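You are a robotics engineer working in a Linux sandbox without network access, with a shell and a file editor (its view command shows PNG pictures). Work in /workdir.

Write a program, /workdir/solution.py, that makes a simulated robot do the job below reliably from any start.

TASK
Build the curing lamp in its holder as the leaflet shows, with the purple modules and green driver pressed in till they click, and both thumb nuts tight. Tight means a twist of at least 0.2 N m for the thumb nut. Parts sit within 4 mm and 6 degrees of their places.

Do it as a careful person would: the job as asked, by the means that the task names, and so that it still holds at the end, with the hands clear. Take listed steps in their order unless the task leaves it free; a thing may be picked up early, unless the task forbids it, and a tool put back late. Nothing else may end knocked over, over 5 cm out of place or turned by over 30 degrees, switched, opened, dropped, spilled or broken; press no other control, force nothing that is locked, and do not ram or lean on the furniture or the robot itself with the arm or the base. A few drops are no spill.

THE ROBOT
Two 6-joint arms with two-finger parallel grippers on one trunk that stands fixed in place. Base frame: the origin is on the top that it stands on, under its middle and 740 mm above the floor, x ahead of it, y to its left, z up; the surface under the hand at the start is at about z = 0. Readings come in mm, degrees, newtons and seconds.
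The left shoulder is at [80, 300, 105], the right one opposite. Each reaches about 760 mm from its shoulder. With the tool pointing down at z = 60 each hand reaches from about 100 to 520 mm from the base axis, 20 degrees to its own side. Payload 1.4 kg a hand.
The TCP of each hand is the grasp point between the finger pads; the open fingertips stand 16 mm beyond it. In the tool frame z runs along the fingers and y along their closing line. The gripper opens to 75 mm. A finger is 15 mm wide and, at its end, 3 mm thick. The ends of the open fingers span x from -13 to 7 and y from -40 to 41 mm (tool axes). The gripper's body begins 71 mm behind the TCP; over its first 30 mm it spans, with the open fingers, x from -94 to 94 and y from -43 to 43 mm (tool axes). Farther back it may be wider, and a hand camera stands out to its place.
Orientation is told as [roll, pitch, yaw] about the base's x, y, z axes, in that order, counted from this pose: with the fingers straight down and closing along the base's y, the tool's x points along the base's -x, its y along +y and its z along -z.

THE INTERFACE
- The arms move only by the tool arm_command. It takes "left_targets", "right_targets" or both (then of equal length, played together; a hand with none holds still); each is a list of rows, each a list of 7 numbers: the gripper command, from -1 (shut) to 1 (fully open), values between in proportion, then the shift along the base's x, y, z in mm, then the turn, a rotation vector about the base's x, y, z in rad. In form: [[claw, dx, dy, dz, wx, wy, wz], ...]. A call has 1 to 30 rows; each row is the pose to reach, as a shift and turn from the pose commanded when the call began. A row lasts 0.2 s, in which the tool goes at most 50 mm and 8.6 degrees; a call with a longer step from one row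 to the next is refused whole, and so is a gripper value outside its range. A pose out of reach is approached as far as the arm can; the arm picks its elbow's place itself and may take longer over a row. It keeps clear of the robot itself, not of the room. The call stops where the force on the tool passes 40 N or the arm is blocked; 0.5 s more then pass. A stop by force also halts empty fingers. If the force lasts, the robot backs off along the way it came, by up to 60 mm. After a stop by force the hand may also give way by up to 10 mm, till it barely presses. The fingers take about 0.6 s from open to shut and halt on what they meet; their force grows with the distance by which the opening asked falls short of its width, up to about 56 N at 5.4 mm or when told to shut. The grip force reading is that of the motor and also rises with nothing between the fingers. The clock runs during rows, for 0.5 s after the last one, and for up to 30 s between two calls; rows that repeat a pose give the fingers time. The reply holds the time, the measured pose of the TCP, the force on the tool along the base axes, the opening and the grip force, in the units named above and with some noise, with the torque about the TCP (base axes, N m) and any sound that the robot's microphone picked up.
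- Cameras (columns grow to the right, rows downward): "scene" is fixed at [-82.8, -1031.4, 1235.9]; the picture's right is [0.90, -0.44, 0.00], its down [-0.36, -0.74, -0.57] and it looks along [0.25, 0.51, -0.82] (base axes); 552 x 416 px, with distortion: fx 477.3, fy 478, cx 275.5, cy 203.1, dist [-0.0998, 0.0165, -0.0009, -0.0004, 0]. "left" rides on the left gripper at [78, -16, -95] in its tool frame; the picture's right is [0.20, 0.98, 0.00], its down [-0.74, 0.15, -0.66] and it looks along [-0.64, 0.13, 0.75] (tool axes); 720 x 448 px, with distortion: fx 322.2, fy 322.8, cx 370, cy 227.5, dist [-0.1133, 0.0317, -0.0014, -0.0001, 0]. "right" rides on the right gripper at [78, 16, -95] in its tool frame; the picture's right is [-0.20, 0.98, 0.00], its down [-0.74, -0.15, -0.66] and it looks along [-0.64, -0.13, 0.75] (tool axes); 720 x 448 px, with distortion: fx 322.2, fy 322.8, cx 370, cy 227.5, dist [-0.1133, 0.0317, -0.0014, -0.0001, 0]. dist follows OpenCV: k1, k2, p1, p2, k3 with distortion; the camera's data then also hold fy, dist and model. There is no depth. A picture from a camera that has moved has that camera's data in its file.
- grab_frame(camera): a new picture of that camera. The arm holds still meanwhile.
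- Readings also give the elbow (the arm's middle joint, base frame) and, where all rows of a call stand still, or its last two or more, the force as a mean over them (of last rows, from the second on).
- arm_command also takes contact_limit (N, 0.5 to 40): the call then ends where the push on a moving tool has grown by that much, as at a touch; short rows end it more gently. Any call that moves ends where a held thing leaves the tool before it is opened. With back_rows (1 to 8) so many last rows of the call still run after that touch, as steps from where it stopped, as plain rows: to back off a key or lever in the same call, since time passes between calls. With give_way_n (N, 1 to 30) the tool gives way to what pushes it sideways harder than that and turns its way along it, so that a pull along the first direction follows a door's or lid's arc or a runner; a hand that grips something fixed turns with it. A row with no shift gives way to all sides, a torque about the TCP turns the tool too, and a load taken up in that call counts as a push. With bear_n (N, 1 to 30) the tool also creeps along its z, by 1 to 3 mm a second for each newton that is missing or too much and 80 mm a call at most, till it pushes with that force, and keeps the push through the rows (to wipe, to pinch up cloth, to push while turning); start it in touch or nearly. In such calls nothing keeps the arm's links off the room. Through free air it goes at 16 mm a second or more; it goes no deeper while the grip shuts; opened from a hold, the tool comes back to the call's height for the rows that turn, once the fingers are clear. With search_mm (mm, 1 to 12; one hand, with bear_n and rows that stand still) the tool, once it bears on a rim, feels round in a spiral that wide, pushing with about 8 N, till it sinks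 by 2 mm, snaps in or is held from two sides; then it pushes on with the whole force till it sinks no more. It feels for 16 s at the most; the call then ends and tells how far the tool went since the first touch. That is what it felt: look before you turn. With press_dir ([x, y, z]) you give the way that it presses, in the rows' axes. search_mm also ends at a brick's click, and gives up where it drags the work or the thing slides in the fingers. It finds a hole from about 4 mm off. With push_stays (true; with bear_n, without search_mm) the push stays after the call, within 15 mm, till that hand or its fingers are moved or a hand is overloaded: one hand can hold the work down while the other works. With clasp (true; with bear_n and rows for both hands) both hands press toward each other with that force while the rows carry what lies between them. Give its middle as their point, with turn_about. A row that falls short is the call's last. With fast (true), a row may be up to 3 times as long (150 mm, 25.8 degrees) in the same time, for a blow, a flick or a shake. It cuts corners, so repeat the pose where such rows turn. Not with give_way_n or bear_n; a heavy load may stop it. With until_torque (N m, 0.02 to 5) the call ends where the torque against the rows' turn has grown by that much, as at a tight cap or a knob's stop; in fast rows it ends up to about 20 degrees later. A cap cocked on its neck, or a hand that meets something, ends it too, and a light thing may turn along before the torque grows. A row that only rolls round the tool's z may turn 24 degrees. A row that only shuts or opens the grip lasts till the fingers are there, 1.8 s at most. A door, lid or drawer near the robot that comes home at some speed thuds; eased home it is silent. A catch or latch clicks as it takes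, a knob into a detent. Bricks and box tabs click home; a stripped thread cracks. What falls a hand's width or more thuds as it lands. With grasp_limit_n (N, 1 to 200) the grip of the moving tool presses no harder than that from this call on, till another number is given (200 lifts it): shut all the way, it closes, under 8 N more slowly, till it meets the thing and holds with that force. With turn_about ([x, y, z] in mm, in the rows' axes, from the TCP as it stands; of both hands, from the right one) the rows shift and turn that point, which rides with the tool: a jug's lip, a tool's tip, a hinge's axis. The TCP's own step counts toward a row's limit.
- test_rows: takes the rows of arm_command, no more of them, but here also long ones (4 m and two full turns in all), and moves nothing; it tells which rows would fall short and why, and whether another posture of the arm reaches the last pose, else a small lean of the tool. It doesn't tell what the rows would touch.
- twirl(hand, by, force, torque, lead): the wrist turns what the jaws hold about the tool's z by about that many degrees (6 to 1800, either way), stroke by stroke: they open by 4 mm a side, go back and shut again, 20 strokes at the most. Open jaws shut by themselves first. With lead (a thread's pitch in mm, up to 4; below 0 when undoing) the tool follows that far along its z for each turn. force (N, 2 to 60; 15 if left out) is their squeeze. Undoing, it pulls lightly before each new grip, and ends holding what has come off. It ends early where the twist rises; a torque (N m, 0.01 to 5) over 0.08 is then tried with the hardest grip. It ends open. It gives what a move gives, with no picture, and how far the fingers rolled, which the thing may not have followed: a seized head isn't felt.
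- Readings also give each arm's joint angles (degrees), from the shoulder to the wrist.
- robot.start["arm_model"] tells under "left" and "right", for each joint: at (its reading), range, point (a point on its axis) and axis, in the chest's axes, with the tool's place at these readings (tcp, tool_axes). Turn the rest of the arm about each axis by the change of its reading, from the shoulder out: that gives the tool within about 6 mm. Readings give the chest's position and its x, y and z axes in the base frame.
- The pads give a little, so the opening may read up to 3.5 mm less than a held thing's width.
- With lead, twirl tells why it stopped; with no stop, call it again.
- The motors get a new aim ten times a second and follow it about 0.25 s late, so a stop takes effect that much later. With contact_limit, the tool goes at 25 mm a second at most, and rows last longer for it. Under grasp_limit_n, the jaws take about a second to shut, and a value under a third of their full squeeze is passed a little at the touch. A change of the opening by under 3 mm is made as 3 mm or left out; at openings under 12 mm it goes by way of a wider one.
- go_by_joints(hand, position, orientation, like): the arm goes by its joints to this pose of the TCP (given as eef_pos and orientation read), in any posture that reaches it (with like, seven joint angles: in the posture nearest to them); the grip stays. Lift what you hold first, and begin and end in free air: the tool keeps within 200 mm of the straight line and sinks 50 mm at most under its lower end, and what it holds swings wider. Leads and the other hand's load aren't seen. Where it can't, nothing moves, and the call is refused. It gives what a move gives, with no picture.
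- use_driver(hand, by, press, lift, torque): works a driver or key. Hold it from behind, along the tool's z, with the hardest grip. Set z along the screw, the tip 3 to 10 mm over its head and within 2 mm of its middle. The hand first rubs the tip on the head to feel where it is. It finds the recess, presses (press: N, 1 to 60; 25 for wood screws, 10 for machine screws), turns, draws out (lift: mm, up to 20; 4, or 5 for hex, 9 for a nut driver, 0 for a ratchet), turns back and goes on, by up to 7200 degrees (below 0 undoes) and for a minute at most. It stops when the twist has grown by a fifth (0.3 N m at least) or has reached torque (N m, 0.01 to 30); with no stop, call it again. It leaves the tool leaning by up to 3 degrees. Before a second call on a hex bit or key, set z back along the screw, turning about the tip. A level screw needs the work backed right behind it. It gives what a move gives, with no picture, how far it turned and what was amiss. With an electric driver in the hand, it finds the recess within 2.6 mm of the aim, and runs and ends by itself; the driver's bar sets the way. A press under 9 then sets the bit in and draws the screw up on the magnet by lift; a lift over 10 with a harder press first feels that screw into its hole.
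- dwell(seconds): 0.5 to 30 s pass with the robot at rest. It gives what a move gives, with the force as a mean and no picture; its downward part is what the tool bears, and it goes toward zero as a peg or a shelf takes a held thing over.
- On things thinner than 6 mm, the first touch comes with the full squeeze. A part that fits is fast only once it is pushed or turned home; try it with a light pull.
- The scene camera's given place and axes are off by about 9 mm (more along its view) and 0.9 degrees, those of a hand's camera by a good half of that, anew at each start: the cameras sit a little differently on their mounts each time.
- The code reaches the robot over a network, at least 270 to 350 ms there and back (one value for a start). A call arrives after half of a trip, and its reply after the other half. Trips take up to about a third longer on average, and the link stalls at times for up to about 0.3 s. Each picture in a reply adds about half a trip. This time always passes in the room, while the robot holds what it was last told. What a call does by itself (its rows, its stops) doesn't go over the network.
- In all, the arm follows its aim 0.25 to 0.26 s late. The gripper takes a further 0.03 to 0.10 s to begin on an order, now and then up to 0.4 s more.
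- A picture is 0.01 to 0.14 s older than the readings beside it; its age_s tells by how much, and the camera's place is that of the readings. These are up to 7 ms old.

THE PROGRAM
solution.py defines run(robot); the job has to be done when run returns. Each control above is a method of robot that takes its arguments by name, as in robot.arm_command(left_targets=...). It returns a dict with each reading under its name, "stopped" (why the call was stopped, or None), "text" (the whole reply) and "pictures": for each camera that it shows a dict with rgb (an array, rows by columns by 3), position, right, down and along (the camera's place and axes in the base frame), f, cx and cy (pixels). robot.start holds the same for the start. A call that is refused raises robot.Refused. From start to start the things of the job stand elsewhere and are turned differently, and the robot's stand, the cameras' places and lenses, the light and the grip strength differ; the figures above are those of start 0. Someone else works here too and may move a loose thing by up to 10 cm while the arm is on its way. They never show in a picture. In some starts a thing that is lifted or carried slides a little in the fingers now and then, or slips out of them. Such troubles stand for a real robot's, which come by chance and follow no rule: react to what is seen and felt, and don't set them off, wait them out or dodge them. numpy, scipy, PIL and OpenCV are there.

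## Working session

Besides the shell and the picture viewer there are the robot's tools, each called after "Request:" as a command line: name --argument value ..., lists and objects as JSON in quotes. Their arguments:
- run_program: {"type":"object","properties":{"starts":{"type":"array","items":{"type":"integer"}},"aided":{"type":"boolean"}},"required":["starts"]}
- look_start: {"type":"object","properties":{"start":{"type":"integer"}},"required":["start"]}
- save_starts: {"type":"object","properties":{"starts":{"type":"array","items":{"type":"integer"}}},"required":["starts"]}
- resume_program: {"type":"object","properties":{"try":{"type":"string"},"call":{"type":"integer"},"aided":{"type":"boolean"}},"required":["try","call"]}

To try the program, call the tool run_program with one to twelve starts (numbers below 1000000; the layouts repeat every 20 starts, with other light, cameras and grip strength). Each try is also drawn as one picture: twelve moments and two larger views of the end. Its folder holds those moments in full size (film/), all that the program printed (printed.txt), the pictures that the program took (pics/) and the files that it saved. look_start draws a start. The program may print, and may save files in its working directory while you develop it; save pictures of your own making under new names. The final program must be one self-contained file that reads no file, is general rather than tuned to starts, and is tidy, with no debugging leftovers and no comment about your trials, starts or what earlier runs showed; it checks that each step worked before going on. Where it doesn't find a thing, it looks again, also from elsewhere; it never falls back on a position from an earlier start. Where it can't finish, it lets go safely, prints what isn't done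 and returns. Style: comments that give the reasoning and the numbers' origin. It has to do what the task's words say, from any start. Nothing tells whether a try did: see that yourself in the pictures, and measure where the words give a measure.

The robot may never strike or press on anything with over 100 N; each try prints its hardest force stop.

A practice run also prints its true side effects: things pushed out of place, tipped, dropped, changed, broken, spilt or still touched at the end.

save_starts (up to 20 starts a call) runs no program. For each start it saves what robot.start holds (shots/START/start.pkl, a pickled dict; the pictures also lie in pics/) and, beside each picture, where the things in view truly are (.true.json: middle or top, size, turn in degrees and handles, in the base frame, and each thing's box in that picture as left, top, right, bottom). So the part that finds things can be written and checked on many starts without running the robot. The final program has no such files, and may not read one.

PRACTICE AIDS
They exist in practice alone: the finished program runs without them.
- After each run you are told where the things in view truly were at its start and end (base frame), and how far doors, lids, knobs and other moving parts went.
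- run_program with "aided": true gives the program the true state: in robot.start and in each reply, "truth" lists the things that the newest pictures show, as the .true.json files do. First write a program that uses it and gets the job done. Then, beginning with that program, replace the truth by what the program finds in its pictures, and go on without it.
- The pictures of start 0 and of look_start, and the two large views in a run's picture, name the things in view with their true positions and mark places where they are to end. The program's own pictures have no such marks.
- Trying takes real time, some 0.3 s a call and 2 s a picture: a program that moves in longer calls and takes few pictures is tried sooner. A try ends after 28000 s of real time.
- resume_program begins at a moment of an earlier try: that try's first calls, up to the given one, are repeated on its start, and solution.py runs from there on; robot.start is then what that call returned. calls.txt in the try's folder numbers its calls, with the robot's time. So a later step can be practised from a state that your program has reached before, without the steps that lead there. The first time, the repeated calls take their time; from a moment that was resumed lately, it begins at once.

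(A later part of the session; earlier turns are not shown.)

```bash
cd /workdir; cat runs/023_start21/say.txt
```

```text
240 fast [0.1 0.4 1. ] [0.3 0.4 0.7] [0.3 0.5 0.6] [0.6 0.3 0.9] trim [ 22.  40.  33. -24.  41.  27.] [ 9. 15. 12.  9. 10. 11.] [-64.9   4.6 112.9  62.8  90.1   0.1]
240 slow [0.6 0.4 0.5] [0.8 0.6 0.5] [0.3 0.2 0.4] [0.4 0.3 0.7] trim [ 27.  33.  34. -27.  40.  31.] [ 9. 10.  5.  8.  7.  8.] [-65.    3.6 114.4  61.6  89.9   0.2]
240 wide [0.7 0.8 0.5] [0.6 0.3 0.8] [0.1 0.7 0.9] [0.3 0.4 0.5] trim [ 26.  37.  37. -25.  45.  31.] [ 9. 15. 14. 11.  7. 11.] [-64.8   4.4 113.5  62.   89.9   0.3]
380 fast [0.4 0.5 1.8] [0.6 0.2 1.3] [0.9 0.9 0.4] [0.7 0.9 0.9] trim [ 20.  49.  22. -16.  32.  37.] [ 8. 14. 15. 16.  9. 11.] [-64.9  29.1  80.2  64.7  90.    0.1]
380 slow [0.5 1.2 1.3] [0.5 0.5 0.5] [1.  1.1 1. ] [0.9 0.7 0.9] trim [ 18.  42.  25. -17.  35.  28.] [10. 20. 15. 15. 11.  8.] [-65.   29.   80.9  64.2  89.9   0.2]
380 wide [0.3 0.7 0.9] [0.6 0.7 1.1] [1.  0.6 1.3] [0.6 0.4 0.9] trim [ 23.  52.  28. -16.  37.  26.] [ 6.  8. 11.  7.  9.  6.] [-65.2  28.9  80.9  64.2  89.8  -0.2]
480 fast [0.7 1.2 1. ] [1.2 0.7 2.4] [0.9 0.4 2.5] [0.8 0.6 0.2] trim [ 25.  56.   6. -18.  36.  26.] [ 9. 18. 27. 15. 12. 12.] [-65.   50.2  45.3  72.6  90.   -0.1]
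480 slow [0.5 1.2 0.5] [0.9 0.5 1. ] [0.4 0.9 2.1] [1.  0.4 1.7] trim [ 26.  58.   2. -11.  42.  36.] [ 9. 24. 36. 23. 10. 13.] [-65.1  51.5  43.1  73.5  89.9   0. ]
480 wide [0.8 0.6 0.6] [0.8 0.5 0.8] [0.7 0.8 2.1] [0.5 0.2 4.5] trim [ 26.  54.  21. -24.  46.  33.] [ 5. 17. 21. 20. 13. 11.] [-65.1  50.1  46.5  71.9  90.    0.1]
```

```bash
cd /workdir && ls && wc -l src/*.py && cat mk.py && cat src/a_geom.py && cat src/e_arm.py
```

```text
__pycache__
a1.py
ba1.pkl
ba_base.py
base.txt
bun.py
cal1.py
cal2.pkl
cal2.py
cal2_cams.pkl
cal3.py
cal4.py
chk.py
crop.py
det.pkl
dev.py
edge0.py
fing.pkl
fing.py
fing2.py
kcal0.py
kin0.py
lag1.py
layouts.json
mk.py
mk.sh
mkx.sh
mont.py
pics
pv.py
runs
shapes_dev.py
shots
show.py
solution.py
src
src_v1
start0
t1.py
t10.py
t11.py
t12.py
t2.py
t3.py
t4.py
t5.py
t6.py
t7.py
t8.py
t9.py
t_link.py
v
vis0.py
    87 src/a_geom.py
   174 src/b_shape.py
   147 src/c_parts.py
   146 src/d_picture.py
    25 src/e1.py
    47 src/e2.py
    66 src/e_arm.py
   191 src/e_arm2.py
    32 src/explib.py
   170 src/f_view.py
   116 src/g_plan.py
   107 src/h_find.py
   468 src/i_job.py
    31 src/kin0.py
    38 src/x1.py
    14 src/x2.py
    96 src/x3.py
    17 src/x4.py
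    48 src/xlib.py
  2020 total
#!/usr/bin/env python
"""mk.py [final | resume-file]"""
import sys,re,py_compile
arg=sys.argv[1] if len(sys.argv)>1 else ''
R=lambda n:open(f'/workdir/src/{n}.py').read().strip('\n')+'\n\n\n'
head=''.join(map(R,'a_geom b_shape c_parts d_picture e_arm e_arm2 f_view g_plan h_find'.split()));job=R('i_job')
if arg=='final':
    s=''.join(l.replace('#FINAL ','') for l in (head+job).splitlines(True) if not l.rstrip().endswith('#DBG'))
else:
    if arg: job=job.replace('    job = Job(robot)\n','    job = None\n')
    s=head+f'RESUME={arg!r}\n'+R('xlib')+job
open('/workdir/solution.py','w').write(s.rstrip('\n')+'\n');py_compile.compile('/workdir/solution.py',doraise=True)
from functools import cached_property, lru_cache
from itertools import permutations

import cv2
import numpy as np
from scipy.spatial import ConvexHull
from scipy.spatial.transform import Rotation

# ---------------------------------------------------------------------------
# Rigid frames (4 x 4 matrices, millimetres)
# ---------------------------------------------------------------------------

X, Y, Z = np.eye(3)
DEG = np.pi / 180


def turn(vector):
    """Rotation matrix of a rotation vector in rad."""
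    return cv2.Rodrigues(np.asarray(vector, float))[0]


def turn_vector(rotation):
    return Rotation.from_matrix(rotation).as_rotvec()


def frame(place=(0, 0, 0), rotation=np.eye(3)):
    pose = np.eye(4)
    pose[:3, :3], pose[:3, 3] = rotation, place
    return pose


def upright(place, yaw=0.0):
    return frame(place, turn(Z * yaw * DEG))


def inverse(pose):
    return frame(-pose[:3, :3].T @ pose[:3, 3], pose[:3, :3].T)


def apply(pose, points):
    return np.asarray(points, float) @ pose[:3, :3].T + pose[:3, 3]


def nudge(step):
    """Frame of a small step: three shifts in mm and three turns in degrees."""
    return frame(step[:3], turn(np.asarray(step[3:], float) * DEG))


def step_of(pose):
    return np.r_[pose[:3, 3], turn_vector(pose[:3, :3]) / DEG]


def carry(pose):
    """Matrix that takes a small step in the pose's own axes to the same step in its parent's."""
    rotation = pose[:3, :3]
    lever = np.cross(pose[:3, 3], rotation.T).T * DEG
    return np.block([[rotation, lever], [np.zeros((3, 3)), rotation]])


def shifted(pose, shift):
    return frame(pose[:3, 3] + shift, pose[:3, :3])


def yaw_of(pose):
    return np.arctan2(pose[1, 0] - pose[0, 1], pose[0, 0] + pose[1, 1]) / DEG


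def bearing(vector):
    return np.arctan2(vector[1], vector[0]) / DEG


def tilt_of(pose):
    return np.arccos(np.clip(pose[2, 2], -1, 1)) / DEG


def wrap(angle, period=360):
    return (angle + period / 2) % period - period / 2


def unit(vector):
    return vector / (np.linalg.norm(vector, axis=-1, keepdims=True) + 1e-12)


def dot(a, b):
    return np.sum(a * b, axis=-1)


# ---------------------------------------------------------------------------
# The arms
# ---------------------------------------------------------------------------

DOWN = np.diag([-1.0, 1.0, -1.0])  # tool axes with the fingers straight down
CLEAR = STUD_TOP + 22              # height that clears everything on the table, a nut on its stud too


class Linkage:
    """An arm's kinematics in closed form: a swivel, three parallel joints and two that cross."""

    STRAIGHT = np.array([0, 0, 90, 90, 90, 0.0])  # upper arm upright, forearm level, tool down
    AXES = (Z, Y, Y, Y, -X, -Z)

    def __init__(self, model, chest):
        real = [i for i, axis in enumerate(model['axis']) if np.any(axis)]
        now, self.limits, points, axes = (np.array(model[key], float)[real] for key in ('at', 'range', 'point', 'axis'))
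        pose, places = frame(chest), []
        for angle, point, axis in zip(self.STRAIGHT - now, points, axes):
            places.append(apply(pose, point))
            pose = pose @ frame(point, turn(unit(axis) * angle * DEG)) @ frame(-point)
        self.foot = places[0]
        wrist = at(places[5][0], self.foot[1], places[4][2])
        self.links = np.diff([0 * Z] + places[:4] + [wrist, wrist], axis=0)
        self.links[1:, 1] = 0
        self.tool = frame(apply(pose, model['tcp']) - wrist, DOWN)

    def frames(self, joints, base=np.eye(4)):
        """The frames of the six joints and, last, of the tool."""
        chain = [base]
        for link, axis, angle in zip(self.links, self.AXES, joints - self.STRAIGHT):
            chain.append(chain[-1] @ frame(link, turn(axis * angle * DEG)))
        return chain[1:] + [chain[-1] @ self.tool]

    def pose(self, joints):
        return self.frames(joints)[-1]

    def torques(self, joints, force):
        """What each joint must give, in N m, for the tool to push with a force."""
        *links, tool = self.frames(joints)
        return np.array([np.cross(link[:3, :3] @ axis, tool[:3, 3] - link[:3, 3]) @ force
                         for link, axis in zip(links, self.AXES)]) / 1000

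    def solve(self, pose):
        """Joint angles for a tool pose; NaN where the arm is too short."""
        wrist = pose @ inverse(self.tool)
        x, y, z = wrist[:3, 3] - self.foot
        swivel = np.arctan2(y, x)
        rest = turn(-swivel * Z) @ wrist[:3, :3]
        pitch = np.arctan2(rest[0, 2], rest[2, 2])
        # In the arm's plane a point is x - iz, so that a joint multiplies by exp(i angle).
        shoulder, upper, fore, last = self.links[1:5, 0] - 1j * self.links[1:5, 2]
        span = np.hypot(x, y) - 1j * z - shoulder - last * np.exp(1j * pitch)
        cosine = (abs(span) ** 2 - abs(upper) ** 2 - abs(fore) ** 2) / (2 * abs(upper * fore))
        if abs(cosine) > 1:
            return np.full(6, np.nan)
        elbow = np.arccos(cosine) - np.angle(fore / upper)
        lift = np.angle(span / (upper + fore * np.exp(1j * elbow)))
        return self.STRAIGHT + np.array([swivel, lift, elbow, pitch - lift - elbow, np.arcsin(np.clip(rest[1, 2], -1, 1)),
                                         -np.arctan2(rest[1, 0], rest[1, 1])]) / DEG

    def room(self, joints):
        """Degrees to the nearest joint limit."""
        return np.nan_to_num(np.minimum(joints - self.limits[:, 0], self.limits[:, 1] - joints), nan=-99).min()
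```

```bash
cd /workdir && cat src/e_arm2.py
```

```text
class Arm:
    """An arm's readings and its moves. Poses are true ones, as far as it is calibrated."""

    # Play between motor and link in degrees, each way. Gravity takes it up in the level joints.
    PLAY = np.array([0.13, 0, 0, 0, 0.07, 0.04])
    # Degrees by which friction makes each joint trail its command; it grows with each metre of reach.
    LAG, LAG_BY_REACH = np.array([0.3, 0.15, 0.35, 0.25, 0.4, 0.33]), np.array([0, 1.2, 0.3, 0, 0, 0])
    # The joints are springs; N m a degree, from how far they stay behind in a push.
    STIFFNESS = np.array([1.4, 1.4, 1.4, 0.17, 0.17, 0.17])
    ROW_MM, ROW_DEG = 40, 7  # inside the limits of a row, 50 mm and 8.6 degrees

    def __init__(self, link, side):
        self.link, self.side = link, side
        start = link.reply
        self.linkage = Linkage(start['arm_model'][side], np.array(start['chest position']))
        # Where the joints are, where they are wanted, and what the motors were told to that end.
        self.joints = self.aim = self.command = self.linkage.solve(self.told())
        self.errors = np.zeros(18)  # of the arm's foot (6), the joints (6) and the camera's mount (6)
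        self.seat = inverse(self.told()) @ Picture(start['pictures'][side]).told
        self.opening = self['grip_width']
        self.load, self.width = None, 0.0  # the part in the hand, and the opening at which it was taken
        self.lag = self.LAG
        self.astray = self.parked = False

    def __getitem__(self, reading):
        return self.link.reply[f'{self.side}_{reading}']

    def told(self):
        return frame(self['eef_pos'], Rotation.from_euler('xyz', self['orientation'], degrees=True).as_matrix() @ DOWN)

    def read(self):
        motors = self.linkage.solve(self.told())
        self.joints = np.clip(self.joints, motors - self.PLAY, motors + self.PLAY)

    def base(self):
        return frame(self.linkage.foot) @ nudge(self.errors[:6]) @ frame(-self.linkage.foot)

    def mount(self):
        """The camera in the tool's frame."""
        return self.seat @ nudge(self.errors[12:])

    def frames(self, joints):
        return self.linkage.frames(joints + self.errors[6:12], self.base())

    def pose(self, joints=None):
        return self.frames(self.joints if joints is None else joints)[-1]

    def solve(self, pose):
        return self.linkage.solve(inverse(self.base()) @ pose) - self.errors[6:12]

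    def give(self, joints, force=0 * Z):
        """Degrees by which the joints yield when the tool pushes with a force and bears its load."""
        return self.linkage.torques(joints, force + Z * (self.load.kind.weight if self.load else 0)) / self.STIFFNESS

    def send(self, postures, forces=0 * Z, **options):
        """Plays one row for each posture. Returns whether all of them were played out."""
        forces = np.broadcast_to(forces, (len(postures), 3))
        commands = [joints + self.give(joints, force) for joints, force in zip(postures, forces)]
        claw = min(self.opening / 37.5 - 1, 1)
        for first in range(0, len(commands), 30):
            begin, batch = self.linkage.pose(self.command), commands[first:first + 30]
            rows = [[claw, *(pose[:3, 3] - begin[:3, 3]), *turn_vector(pose[:3, :3] @ begin[:3, :3].T)]
                    for pose in map(self.linkage.pose, batch)]
            reply = self.link.call('arm_command', **{f'{self.side}_targets': np.round(rows, 5).tolist()}, **options)
            if reply['stopped'] or 'out of reach' in reply['text']:
                self.aim, self.command, self.astray = self.joints, self.joints, True
                return False
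            self.command = batch[-1]
        self.aim = postures[-1]
        return True

    def follow(self, *legs, pace=1.0, **options):
        """Goes along legs of closely spaced postures, easing into and out of each."""
        postures = [self.aim]
        for leg in legs:
            path = np.vstack([postures[-1], leg])
            poses = [self.linkage.pose(joints) for joints in path]
            steps = np.array([step_of(inverse(a) @ b) for a, b in zip(poses, poses[1:])])
            rows = np.maximum(np.linalg.norm(steps[:, :3], axis=1) / self.ROW_MM,
                              np.linalg.norm(steps[:, 3:], axis=1) / self.ROW_DEG) / pace
            marks = np.r_[0, np.cumsum(rows + 1e-9)]
            speed = np.r_[0.5, np.ones(int(marks[-1])), 0.5]
            spots = np.cumsum(speed) / speed.sum() * marks[-1]
            postures += list(np.array([np.interp(spots, marks, column) for column in path.T]).T)
        return self.send(np.array(postures[1:]), **options)

    def line(self, pose):
        """Postures along the straight way from the command to a pose."""
        begin = self.pose(self.aim)
        step = step_of(inverse(begin) @ pose)
        count = 2 + int(max(np.linalg.norm(step[:3]) / 10, np.linalg.norm(step[3:]) / 2))
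        return np.array([self.nearest(begin @ nudge(step * share)) for share in np.linspace(0, 1, count)[1:]])

    def nearest(self, pose):
        """The posture for a pose. Where the wrist can't keep its attitude so far out, the tool leans outward."""
        outward = unit((pose[:3, 3] - self.linkage.foot) * [1, 1, 0])
        low, high = self.linkage.limits.T
        for lean in np.arange(0, 60, 0.5):
            joints = self.solve(frame(pose[:3, 3], turn(np.cross(outward, Z) * lean * DEG) @ pose[:3, :3]))
            if joints[3] < high[3] - 1:
                return np.clip(joints, low + 1, high - 1)
        return self.aim

    def lowest(self, joints):
        """Height of the lowest point of the fingers and their load."""
        points = [16 * Z] if self.load is None else np.r_[[16 * Z], apply(self.load.grip, self.load.shape.points)]
        return apply(self.pose(joints), points)[:, 2].min()

    def rise(self, pose, height):
        """Postures from a pose straight up, till nothing in the hand is below that height."""
        path = [self.nearest(pose)]
        while self.lowest(path[-1]) < height and len(path) < 30:
            path.append(self.nearest(shifted(pose, 10 * len(path) * Z)))

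    def tucked(self, joints):
        """A posture high up and drawn in, in which the arm can swivel over everything on the table."""
        level = self.linkage.solve(hand_at(self.linkage.foot * [1, 1, 0] + at(235, 0, 215), 0, 15))
        return np.r_[joints[0], level[1:5], joints[5]]

    def go(self, pose, pace=1.0, **options):
        return self.follow(self.line(pose), pace=pace, **options)

    def travel(self, pose):
        """Goes up, over and down to a pose."""
        self.astray = self.parked = False
        self.lag = self.LAG + self.LAG_BY_REACH * np.linalg.norm((pose[:3, 3] - self.linkage.foot)[:2]) / 1000
        up, down = self.rise(self.pose(self.aim), CLEAR), self.rise(pose, CLEAR)[::-1]
        stations = [up[-1], down[0]]
        if abs(up[-1][0] - down[0][0]) > 15:
            stations[1:1] = map(self.tucked, stations)
        over = np.vstack([np.linspace(a, b, 15) for a, b in zip(stations, stations[1:])])
        return self.follow(*[leg for leg in (up, over, down) if len(leg) > 1])

    def creep(self, poses, forces=0 * Z, free=False):
        """Plays small steps, each joint led by its lag. In free air, what is left over corrects the lag."""
        want, before = np.array([self.nearest(pose) for pose in poses]), self.joints
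        leads = [np.zeros(6)]
        for step in np.diff(np.r_[[before], want], axis=0):
            leads.append(np.clip(leads[-1] + step / 0.06, -1, 1))
        if self.send(want + self.lag * leads[1:], forces):
            self.aim = want[-1]
            if free:
                self.lag = np.clip(self.lag + np.trunc(leads[-1]) * (want[-1] - self.joints), 0, 1.5)

    def settle(self, pose, within=0.6):
        """Brings the tool onto a pose close by, in free air."""
        for _ in range(4):
            miss = step_of(inverse(self.pose(self.nearest(pose))) @ self.pose())
            if np.linalg.norm(miss) < within or self.astray:
                break
            self.creep([pose] * 2, free=True)

    def vantage(self, azimuth, radius, height, lean, toward=None):
        """A tool pose in polar terms round the swivel. The camera looks outward, or toward a place."""
        place = self.linkage.foot * [1, 1, 0] + turn(Z * azimuth * DEG) @ at(radius, 0, height)
        aside = 0 if toward is None else np.clip(wrap(bearing(toward - place) - azimuth), -105, 105)
        return hand_at(place, azimuth + aside, lean)

    def park(self):
        if not self.parked:
            self.parked = self.travel(self.vantage(55 * np.sign(self.linkage.foot[1]), 235, 215, 15))

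    def holds(self):
        return self.load is not None and self['grip_width'] > self.width - 4

    def grip(self, opening, **options):
        self.opening = opening
        return self.send(np.array([self.aim] * 2), **options)


class Link:
    """The robot, with its latest reply."""

    def __init__(self, robot):
        self.robot, self.reply, self.snaps = robot, robot.start, 0
        self.arms = [Arm(self, side) for side in ('right', 'left')]

    def call(self, control, **arguments):
        self.reply = getattr(self.robot, control)(**arguments)
        self.snaps += 'snap' in self.reply['text']
        for arm in self.arms:
            arm.read()
        return self.reply


def hand_at(place, yaw=0.0, lean=0.0):
    """Tool pose: the camera's side faces away from the yaw, and the fingertips lean toward it."""
    return frame(place, turn(Z * yaw * DEG) @ turn(-Y * lean * DEG) @ DOWN)
```

```bash
cd /workdir && cat src/i_job.py
```

```text
# ---------------------------------------------------------------------------
# Bringing a held part home
# ---------------------------------------------------------------------------


class Trouble(Exception):
    """The job can't go on."""


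class Fitting:
    """A held part on its way to a seat. Heights count from the seat; x and y are the anchor's."""

    LIGHT = -2.5 * Z  # N; a push that just overcomes the friction of the joints
    REST = 2.6        # a module waits on its catch at 2 mm, and on the rim of its socket at 3.5

    def __init__(self, arm, anchor, goal):
        self.arm, self.anchor, self.kind = arm, anchor, arm.load.kind
        self.seat = inverse(anchor.pose) @ goal

    def tool(self, height, x=0.0, y=0.0, turned=np.eye(3)):
        part = frame(self.seat[:3, 3] + (x, y, height), turned @ self.seat[:3, :3])
        return self.anchor.pose @ part @ inverse(self.arm.load.grip)

    def offset(self):
        return (inverse(self.anchor.pose) @ self.arm.pose() @ self.arm.load.grip - self.seat)[:3, 3]

    def height(self):
        return self.offset()[2]

    def sink(self, height):
        """Eases the part down and then leans on it. Pushed in free air it would drift aside."""
        poses = [self.tool(h) for h in np.r_[np.linspace(self.height(), height, 6)[1:], height, height]]
        self.arm.creep(poses, np.outer([0, 0, 0, 0, 0.5, 1, 1], self.LIGHT))
        say('sink', round(height, 1), self.offset(), self.arm['contact_force'])  #DBG

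    def search(self):
        """Rubs the part round in a spiral on what holds it up. It trails the command by several mm."""
        height = self.height() - 1
        radii = np.r_[np.linspace(2, 9, 40), 6, 3, 0, 0]
        self.arm.creep([self.tool(height, r * np.cos(0.8 * i), r * np.sin(0.8 * i)) for i, r in enumerate(radii)], self.LIGHT)
        say('SEARCH', self.offset())  #DBG

    def lower(self):
        """Brings the part down in stages, with a search where it is held up. Returns whether it is down."""
        searches = 2
        while self.arm.holds() and not self.arm.astray:
            aim = self.height() - max(6, self.kind.guide / 6)
            aim = aim if aim > self.REST else -1
            self.sink(aim)
            if self.height() < self.REST and aim < 0:
                return True
            if self.height() > aim + 2.5:
                if not searches:
                    break
                searches -= 1
                self.search()
        return False

    def hook(self):
        """The lens has 0.7 mm of room at each end. So one end goes in first and slides up to its wall."""
        def tool(end, depth, y, tilt):
            rise = self.kind.size[1] / 2 * np.sin(tilt * DEG)
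            return self.tool(self.kind.guide - depth + rise, 0, end * y, turn(-X * end * tilt * DEG))

        end = max((-1, 1), key=lambda end: self.arm.linkage.room(self.arm.solve(tool(end, 0, 0, 5))))
        self.arm.creep([tool(end, -4, -3.5 * share, 5 * share) for share in (0.25, 0.5, 0.75, 1)])
        self.arm.settle(tool(end, -3, -3.5, 5), 1)
        self.arm.creep([tool(end, depth, -3.5, 5) for depth in (-1, 1, 3, 5, 6, 6)])
        say('hook in', end, self.offset())  #DBG
        self.arm.creep([tool(end, 6, y, 5) for y in (-2, -0.5, 1, 2.5, 3.5, 3.5)])
        say('hook at wall', self.offset(), self.arm['contact_force'])  #DBG
        self.arm.creep([tool(end, 6, 3.5, tilt) for tilt in np.linspace(5, 0, 8)], 1.0 * end * self.anchor.pose[:3, 1])
        say('hook level', self.offset(), self.arm['contact_force'])  #DBG

    def click(self):
        """Presses till the catch snaps, which takes about 15 N."""
        snaps, posture, push = self.arm.link.snaps, self.arm.joints, 3
        for goal in (12, 16, 19, 22, 26):
            pushes = np.r_[np.linspace(push, goal, 2 + (goal - push) // 3)[1:], goal]
            self.arm.send([posture] * len(pushes), np.outer(pushes, -Z))
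            push = goal
            say('press', goal, self.arm.link.snaps > snaps, self.offset(), step_of(inverse(self.arm.pose(posture)) @ self.arm.pose())[3:], self.arm['contact_force'])  #DBG
            if self.arm.link.snaps > snaps or self.arm.astray:
                break
        if not self.arm.astray:
            self.arm.send([posture] * 5, np.outer(np.linspace(push, 2, 6)[1:], -Z))

    def fast(self):
        """Whether the part stays down in a light pull."""
        height, posture = self.height(), self.arm.joints
        self.arm.send([posture] * 4, np.outer([1, 3, 5, 5], Z))
        rise = self.height() - height
        say('pull', rise, self.arm['contact_force'])  #DBG
        self.arm.send([posture] * 2)
        return self.arm.holds() and rise < 2

    def caught(self):
        """Whether something holds the part from the sides. A free one follows 6 of the 10 mm, a held one 2."""
        height, ends = self.height() - 4, []
        for y in (5, -5, 0):
            self.arm.go(self.tool(height, 0, y), 0.3)
            ends.append(self.offset()[1])
        say('caught', ends[0] - ends[1], self.offset())  #DBG
        return ends[0] - ends[1] < 3.5

    def start_thread(self):
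        """Sets a nut onto the chamfer of its stud, and turns it on under a light push."""
        self.sink(-2)
        if not self.caught():
            self.search()
            if not self.caught():
                return False
        height, path = self.height() - 1, []
        for angle in range(0, 200, 5):
            joints = self.arm.solve(self.tool(height, turned=turn(-Z * angle * DEG)))
            if self.arm.linkage.room(joints) < 2:
                break
            path.append(joints)
        if path:
            self.arm.follow(path, pace=2, forces=self.LIGHT, fast=True)
        say('started', 5 * len(path), self.offset(), self.arm['moment'])  #DBG
        return self.fast()

    def insert(self):
        """Takes the part from just over its guide to its seat. Returns whether it is home."""
        if self.kind is NUT:
            return self.start_thread()
        if self.kind is LENS:
            self.hook()
        snaps, down = self.arm.link.snaps, self.lower()
        if self.kind not in (MODULE, DRIVER):
            return down
        if not self.arm.holds() or self.arm.astray:
            return False
        self.click()
        return self.arm.link.snaps > snaps or self.fast()


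# ---------------------------------------------------------------------------
# The job
# ---------------------------------------------------------------------------


class Job:
    # Where a hand looks from when it seeks something: azimuth, radius, height and lean.
    LOOKOUTS = [(azimuth, radius, height, lean) for radius, height, lean in ((180, 190, 10), (300, 180, 15))
                for azimuth in (0, 35, 70, -35, -70)]

    def __init__(self, robot):
        self.link = Link(robot)
        self.calibration = Calibration(self.link.arms)
        self.arms = []    # those that are calibrated
        self.lamp = None  # the base with all that is mounted on it
        self.loose = []
        self.steps = list(STEPS)

    def look(self, arm):
        return View(arm, self.link.robot.grab_frame(camera=arm.side)['pictures'][arm.side])

    def travel(self, arm, pose):
        for other in self.link.arms:
            if other is not arm:
                other.park()
        return arm.travel(pose)

    def look_from(self, arm, *vantage):
        arm.opening = 4  # shut fingers hide least
        self.travel(arm, arm.vantage(*vantage))
        return self.look(arm)

    # ----- Getting to know the robot and the table -----

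    def calibrate(self, arm):
        """Finds the lamp with this arm's camera and views it from all round. Returns the views."""
        calibration, views, vantages = self.calibration, [], self.LOOKOUTS
        if calibration.lamp is not None:
            way = calibration.lamp[:3, 3] - arm.linkage.foot
            radius = np.clip(np.linalg.norm(way) - 180, 180, 380)
            vantages = [(bearing(way) + aside, radius, 190, 10 + (radius - 180) / 15) for aside in (0, 15, -15)]
        for vantage in vantages:
            views.append(self.look_from(arm, *vantage))
            fit = find_lamp(views[-1])
            say('first', arm.side, fit and (round(fit.share, 2), fit.count))  #DBG
            if fit and fit.share > 0.7:
                calibration.add_lamp(views[-1], fit)
                break
        else:
            return []
        # Near and far and to both sides, so that every joint's error shows. x stays short of the leaflet.
        for aside, radius, lean in ((-45, 200, 10), (-30, 440, 20), (30, 440, 20), (45, 200, 10)):
            azimuth = np.clip(bearing(calibration.lamp[:3, 3] - arm.linkage.foot) + aside, -70, 70)
            view = self.look_from(arm, azimuth, min(radius, 320 / np.cos(azimuth * DEG)), 165, lean, calibration.lamp[:3, 3])
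            views.append(view)
            fit = find_lamp(view)
            if not fit or fit.share < 0.7:
                fit = Fit(view.picture, LAMP, inverse(view.camera()) @ calibration.lamp, (9, 9, 9, 2, 2, 2), view.hand_covers(), 14)
            say('cal', round(fit.share, 2), fit.count, step_of(inverse(calibration.lamp) @ view.camera() @ fit.pose))  #DBG
            if fit.share > 0.7 and fit.count > 80:
                calibration.add_lamp(view, fit)
        self.arms.append(arm)
        return views

    def prepare(self):
        right, left = self.link.arms
        for arm in (right, left):
            view = View(arm, self.link.robot.start['pictures'][arm.side])
            self.calibration.add_fingers(view, find_fingers(view))
        views = []
        for arm in (right, left, right):  # an arm that didn't find the lamp may learn of it from the other
            if arm not in self.arms:
                views += self.calibrate(arm)
        if not self.arms:
            raise Trouble('the lamp base was not found')
        self.lamp = Thing(Assembly((BASE, np.eye(4))), self.calibration.lamp)
        for view in views:
            self.notice(view)

    def known(self, kind):
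        return [part for part in self.loose if part.kind is kind]

    def notice(self, view):
        """Enters the parts that a view shows. The best sightings hold, as many as there are parts left."""
        wanted = [step[0] for step in self.steps]
        for kind in dict.fromkeys(wanted):
            kept = []
            for part in sorted(self.known(kind) + find_parts(view, kind, self.lamp), key=lambda part: -part.merit):
                if all(np.linalg.norm((part.pose - other.pose)[:2, 3]) > kind.size[1] + 15 for other in kept):
                    kept.append(part)
            self.loose = [part for part in self.loose if part.kind is not kind] + kept[:wanted.count(kind)]

    def survey(self, kind):
        """Looks over the table till a part of this kind turns up."""
        say('SURVEY', kind.name, stamp())  #DBG
        for radius in sorted({vantage[1] for vantage in self.LOOKOUTS}):
            for arm in sorted(self.arms, key=lambda arm: arm.parked):
                for vantage in sorted(vantage for vantage in self.LOOKOUTS if vantage[1] == radius):
                    self.notice(self.look_from(arm, *vantage))
                    if self.known(kind):
                        return
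        raise Trouble(f'no {kind.name} was found')

    def track_lamp(self, view, span, things=()):
        """The base has a millimetre of play in its holder, and the calibration errs by up to four."""
        fit = fit_lamp(view, self.lamp, things, span)
        say('lamp', round(fit.share, 2), fit.count, step_of(inverse(self.lamp.pose) @ view.camera() @ fit.pose))  #DBG
        if fit.share > 0.5 and fit.count > 30:
            self.lamp.pose = view.camera() @ fit.pose

    def things(self, but):
        return [self.lamp] + [part for part in self.loose if part is not but]

    # ----- Moving a part -----

    def plan(self, kind, goal):
        for _ in range(2):
            if not self.known(kind):
                self.survey(kind)
            way = min((best_transfer(self.arms, part, goal, kind.guide, self.things(part)) for part in self.known(kind)),
                      key=lambda way: way.cost)
            if way.cost < np.inf:
                return way
            say('NO WAY', kind.name, [(p.kind.name, p.pose[:3, 3]) for p in self.loose])  #DBG
            self.loose = []  # what seems to be in the way may have been moved, or misread
        raise Trouble(f'the {kind.name} is out of reach')

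    def refit(self, view, part, span, twist):
        fit = fit_standing(view, part.kind, part.pose, [self.lamp], span, twist)
        say('refit', span, round(fit.share, 2), fit.count, round(evidence(fit, view.picture), 2), step_of(inverse(part.pose) @ view.camera() @ fit.pose), (view.camera() @ fit.pose)[2, 3].round(1))  #DBG
        if fit.share > 0.55:
            part.pose, part.merit = level(view.camera() @ fit.pose), np.inf
        return fit.share > 0.55

    def pick(self, way):
        """Looks at the part from above and from close by, and takes it. Returns whether it is in the hand."""
        arm, part, kind = way.arm, way.part, way.part.kind
        part.pose = way.origin

        def tool(height):
            return shifted(part.pose @ way.grasp.pose, height * Z)

        free = kind.size[2] - kind.tip  # the fingertips are over the part from this height on
        arm.opening = way.grasp.opening
        self.travel(arm, tool(free + 35) @ frame(X * kind.size[1] / 4))  # drawn back, to have both ends in view
        view = self.look(arm)
        mark('hover')  #DBG
        there = self.refit(view, part, 20, 6)
        if there:
            self.notice(view)
            if effort(arm, tool(0), arm.opening, 15, self.things(part)) == np.inf:
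                say('REPLAN')  #DBG
                return False
            arm.follow(arm.line(tool(free + 12)), arm.line(tool(10))[-1:])
            arm.creep([tool(height) for height in (7, 4, 4)])
            view = self.look(arm)
            mark('near')  #DBG
            there = self.refit(view, part, 3, 0)
        if there:
            arm.creep([tool(height) for height in (2, 0, 0)])
            arm.settle(tool(0), 1.5)
            say('at grasp', step_of(inverse(tool(0)) @ arm.pose()))  #DBG
            arm.grip(0, grasp_limit_n=kind.squeeze)
            say('grip', arm['grip_width'], arm['grip_force'])  #DBG
            there = abs(arm['grip_width'] - way.grasp.width + 1) < 3
        self.loose.remove(part)
        if not there:
            say('NOT THERE', true_near(part.pose, kind))  #DBG
            arm.grip(way.grasp.opening)
            self.notice(view)
            return False
        part.grip = inverse(arm.pose()) @ part.pose
        part.grip[1, 3] = 0  # the fingers have centred it
        arm.load, arm.width = part, arm['grip_width']
        return True

    def check_grip(self, view):
        part = view.arm.load
        fit = fit_held(view, part)
        grip = view.arm.mount() @ fit.pose
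        say('in hand', round(fit.share, 2), fit.count, step_of(grip @ inverse(part.grip)), 'tip', apply(inverse(grip), 16 * Z)[2].round(1))  #DBG
        if fit.share > 0.45:
            part.grip = grip
            view.held = [(part.shape, grip)]

    def align(self, fitting):
        """Brings the held part just over its guide. Part and lamp show in one picture, so the arm's errors drop out."""
        arm, guide = fitting.arm, fitting.kind.guide
        self.travel(arm, fitting.tool(guide + 20))  # from here the seat shows in front of the part
        for span in (7, 3, 3, 3):
            if not arm.holds():
                return False
            view = self.look(arm)
            mark('over' if span > 3 else 'close')  #DBG
            self.check_grip(view)
            self.track_lamp(view, span)
            say('aligned', fitting.offset())  #DBG
            if np.linalg.norm((fitting.offset() - (guide + 3) * Z) * [1, 1, 0.4]) < 0.9:
                break
            arm.go(fitting.tool(guide + 4), 0.3)
            arm.settle(fitting.tool(guide + 3))
        return arm.holds()

    def release(self, way):
        arm, part = way.arm, way.part
        arm.send([arm.joints])  # ends the push, or the hand would drop as the fingers open
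        part.pose, arm.load = arm.pose() @ part.grip, None
        arm.grip(min(way.grasp.width + 10, 75))
        arm.go(shifted(arm.pose(), (part.kind.size[2] + 20) * Z))

    def deliver(self, way):
        """Takes the held part to its seat and lets go of it. Returns whether it got there."""
        arm, part = way.arm, way.part
        fitting = Fitting(arm, self.lamp, way.goal)
        for _ in range(5):
            if self.align(fitting) and fitting.insert():
                self.release(way)
                return True
            if not arm.holds():
                say('LOST', arm['grip_width'], arm.pose()[:3, 3], true_near(arm.pose(), part.kind, self, arm))  #DBG
                arm.load, part.merit = None, -np.inf
                self.loose.append(part)  # it may well have fallen back to where it stood
                return False
            say('AGAIN', stamp())  #DBG
        raise Trouble(f'the {part.kind.name} does not go in')

    def seated(self, arm, part, seat):
        """Where the part has come to lie on the base, if that is its seat."""
        view = self.look(arm)
        mark('after')  #DBG
        self.track_lamp(view, 4, [part])
        expected = inverse(view.camera()) @ self.lamp.pose @ seat
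        fit = Fit(view.picture, part.shape, expected, (2, 2, 0.5, 1, 1, 0.01 if part.kind.round else 1), view.covers([self.lamp]), 6)
        miss = step_of(inverse(expected) @ fit.pose)
        say('seated', round(fit.share, 2), fit.count, miss, true_near(self.lamp.pose @ seat, part.kind))  #DBG
        return seat @ upright(miss[:3] * [1, 1, 0], miss[5]) if fit.share > 0.55 and part.kind in (HOUSING, HOOD, LENS) else seat

    def mount(self, kind, seat):
        for _ in range(8):
            way = self.plan(kind, self.lamp.pose @ seat)
            say('==', kind.name, way.arm.side, 'lean', way.grasp.lean, 'cost', round(way.cost, 1), way.part.pose[:3, 3], 'known', len(self.loose), stamp())  #DBG
            if self.pick(way) and self.deliver(way):
                return self.seated(way.arm, way.part, seat)
        raise Trouble(f'the {kind.name} could not be mounted')

    # ----- The nuts -----

    def stroke(self, arm, pose, grasp):
        """The postures of the widest clockwise turn that the arm can give a nut."""
        tools = [pose @ upright(0 * Z, yaw) @ grasp.pose for yaw in range(0, 360, 5)]
        postures = sorted((arm.solve(tool) for tool in tools if effort(arm, tool, 36, 8, []) < np.inf), key=lambda joints: joints[5])
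        gaps = np.flatnonzero(np.diff([joints[5] for joints in postures]) > 8) + 1
        return max(np.split(np.array(postures), gaps), key=len)

    def tighten(self, seat):
        """Runs a nut down in strokes of the wrist, and pulls it tight."""
        end = shifted(seat, -6 * Z)  # where it ends; the pads are long enough for all the way
        arm, grasp = max(((arm, Grasp(NUT, 0, lean)) for arm in self.arms for lean in (0, 6, 12, 18)),
                         key=lambda choice: len(self.stroke(choice[0], self.lamp.pose @ end, choice[1])) - 1.5 * choice[1].lean)
        path = self.stroke(arm, self.lamp.pose @ end, grasp)
        say('stroke', arm.side, grasp.lean, 5 * len(path), stamp())  #DBG
        if len(path) < 12:
            raise Trouble('a thumb nut is out of reach')
        arm.opening = 38
        self.travel(arm, shifted(arm.pose(path[len(path) // 2]), 25 * Z))
        self.track_lamp(self.look(arm), 7, [Thing(NUT.shape, self.lamp.pose @ seat)])
        path = self.stroke(arm, self.lamp.pose @ end, grasp)
        arm.go(arm.pose(path[len(path) // 2]), 0.3)
        arm.follow(path[len(path) // 2::-1], pace=3, fast=True)
        idle = []
        for _ in range(3000 // (5 * len(path))):  # 6 mm of a 1 mm thread take 2200 degrees
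            arm.grip(0, grasp_limit_n=35)
            if abs(arm['grip_width'] - 25) > 3:
                raise Trouble('a thumb nut came off its stud')
            arm.follow(path, pace=3, fast=True)
            twist = arm['moment'][2]
            say('turned', twist, arm['contact_force'], arm['grip_width'])  #DBG
            arm.grip(36)
            arm.follow(path[::-1], pace=3, fast=True)
            if len(idle) > 2 and twist > np.median(idle) + 0.08 and self.pull_tight(arm, path, np.median(idle)):
                arm.go(shifted(arm.pose(), 30 * Z))
                return
            idle.append(twist)
        raise Trouble('a thumb nut does not get tight')

    def pull_tight(self, arm, path, idle):
        """Turns on in small steps with the full grip till the twist is well over the 0.2 N m that is asked."""
        arm.grip(0, grasp_limit_n=200)
        twist = 0.0
        for joints in path[1:11]:
            arm.send([joints] * 2)
            twist = max(twist, arm['moment'][2] - idle)
            say('tight', round(twist, 2), arm['moment'][2], arm['contact_force'], arm.joints[5].round(1))  #DBG
            if twist > 0.35:
                break
        arm.grip(36)
        arm.follow(path[:1])
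        return twist > 0.28

    def build(self):
        if self.lamp is None:  #DBG
            self.prepare()  #DBG
        #FINAL self.prepare()
        while self.steps:
            save(self)  #DBG
            kind, y, z = self.steps[0]
            seat = self.mount(kind, frame((0, y, z)))
            if kind is NUT:
                self.tighten(seat)
                seat = shifted(seat, -5.5 * Z)
            self.lamp.shape.members.append((kind.shape, seat))
            self.steps.pop(0)

    def withdraw(self):
        for arm in self.link.arms:
            if arm.load is None:
                arm.park()


def run(robot):
    robot = Spy(robot)  #DBG
    job = Job(robot)
    job = restore(job, robot)  #DBG
    try:
        job.build()
    except Trouble as trouble:
        print(f'Not done, as {trouble}:', ', '.join(step[0].name for step in job.steps))
    finally:  #DBG
        finish(job)  #DBG
    job.withdraw()
```

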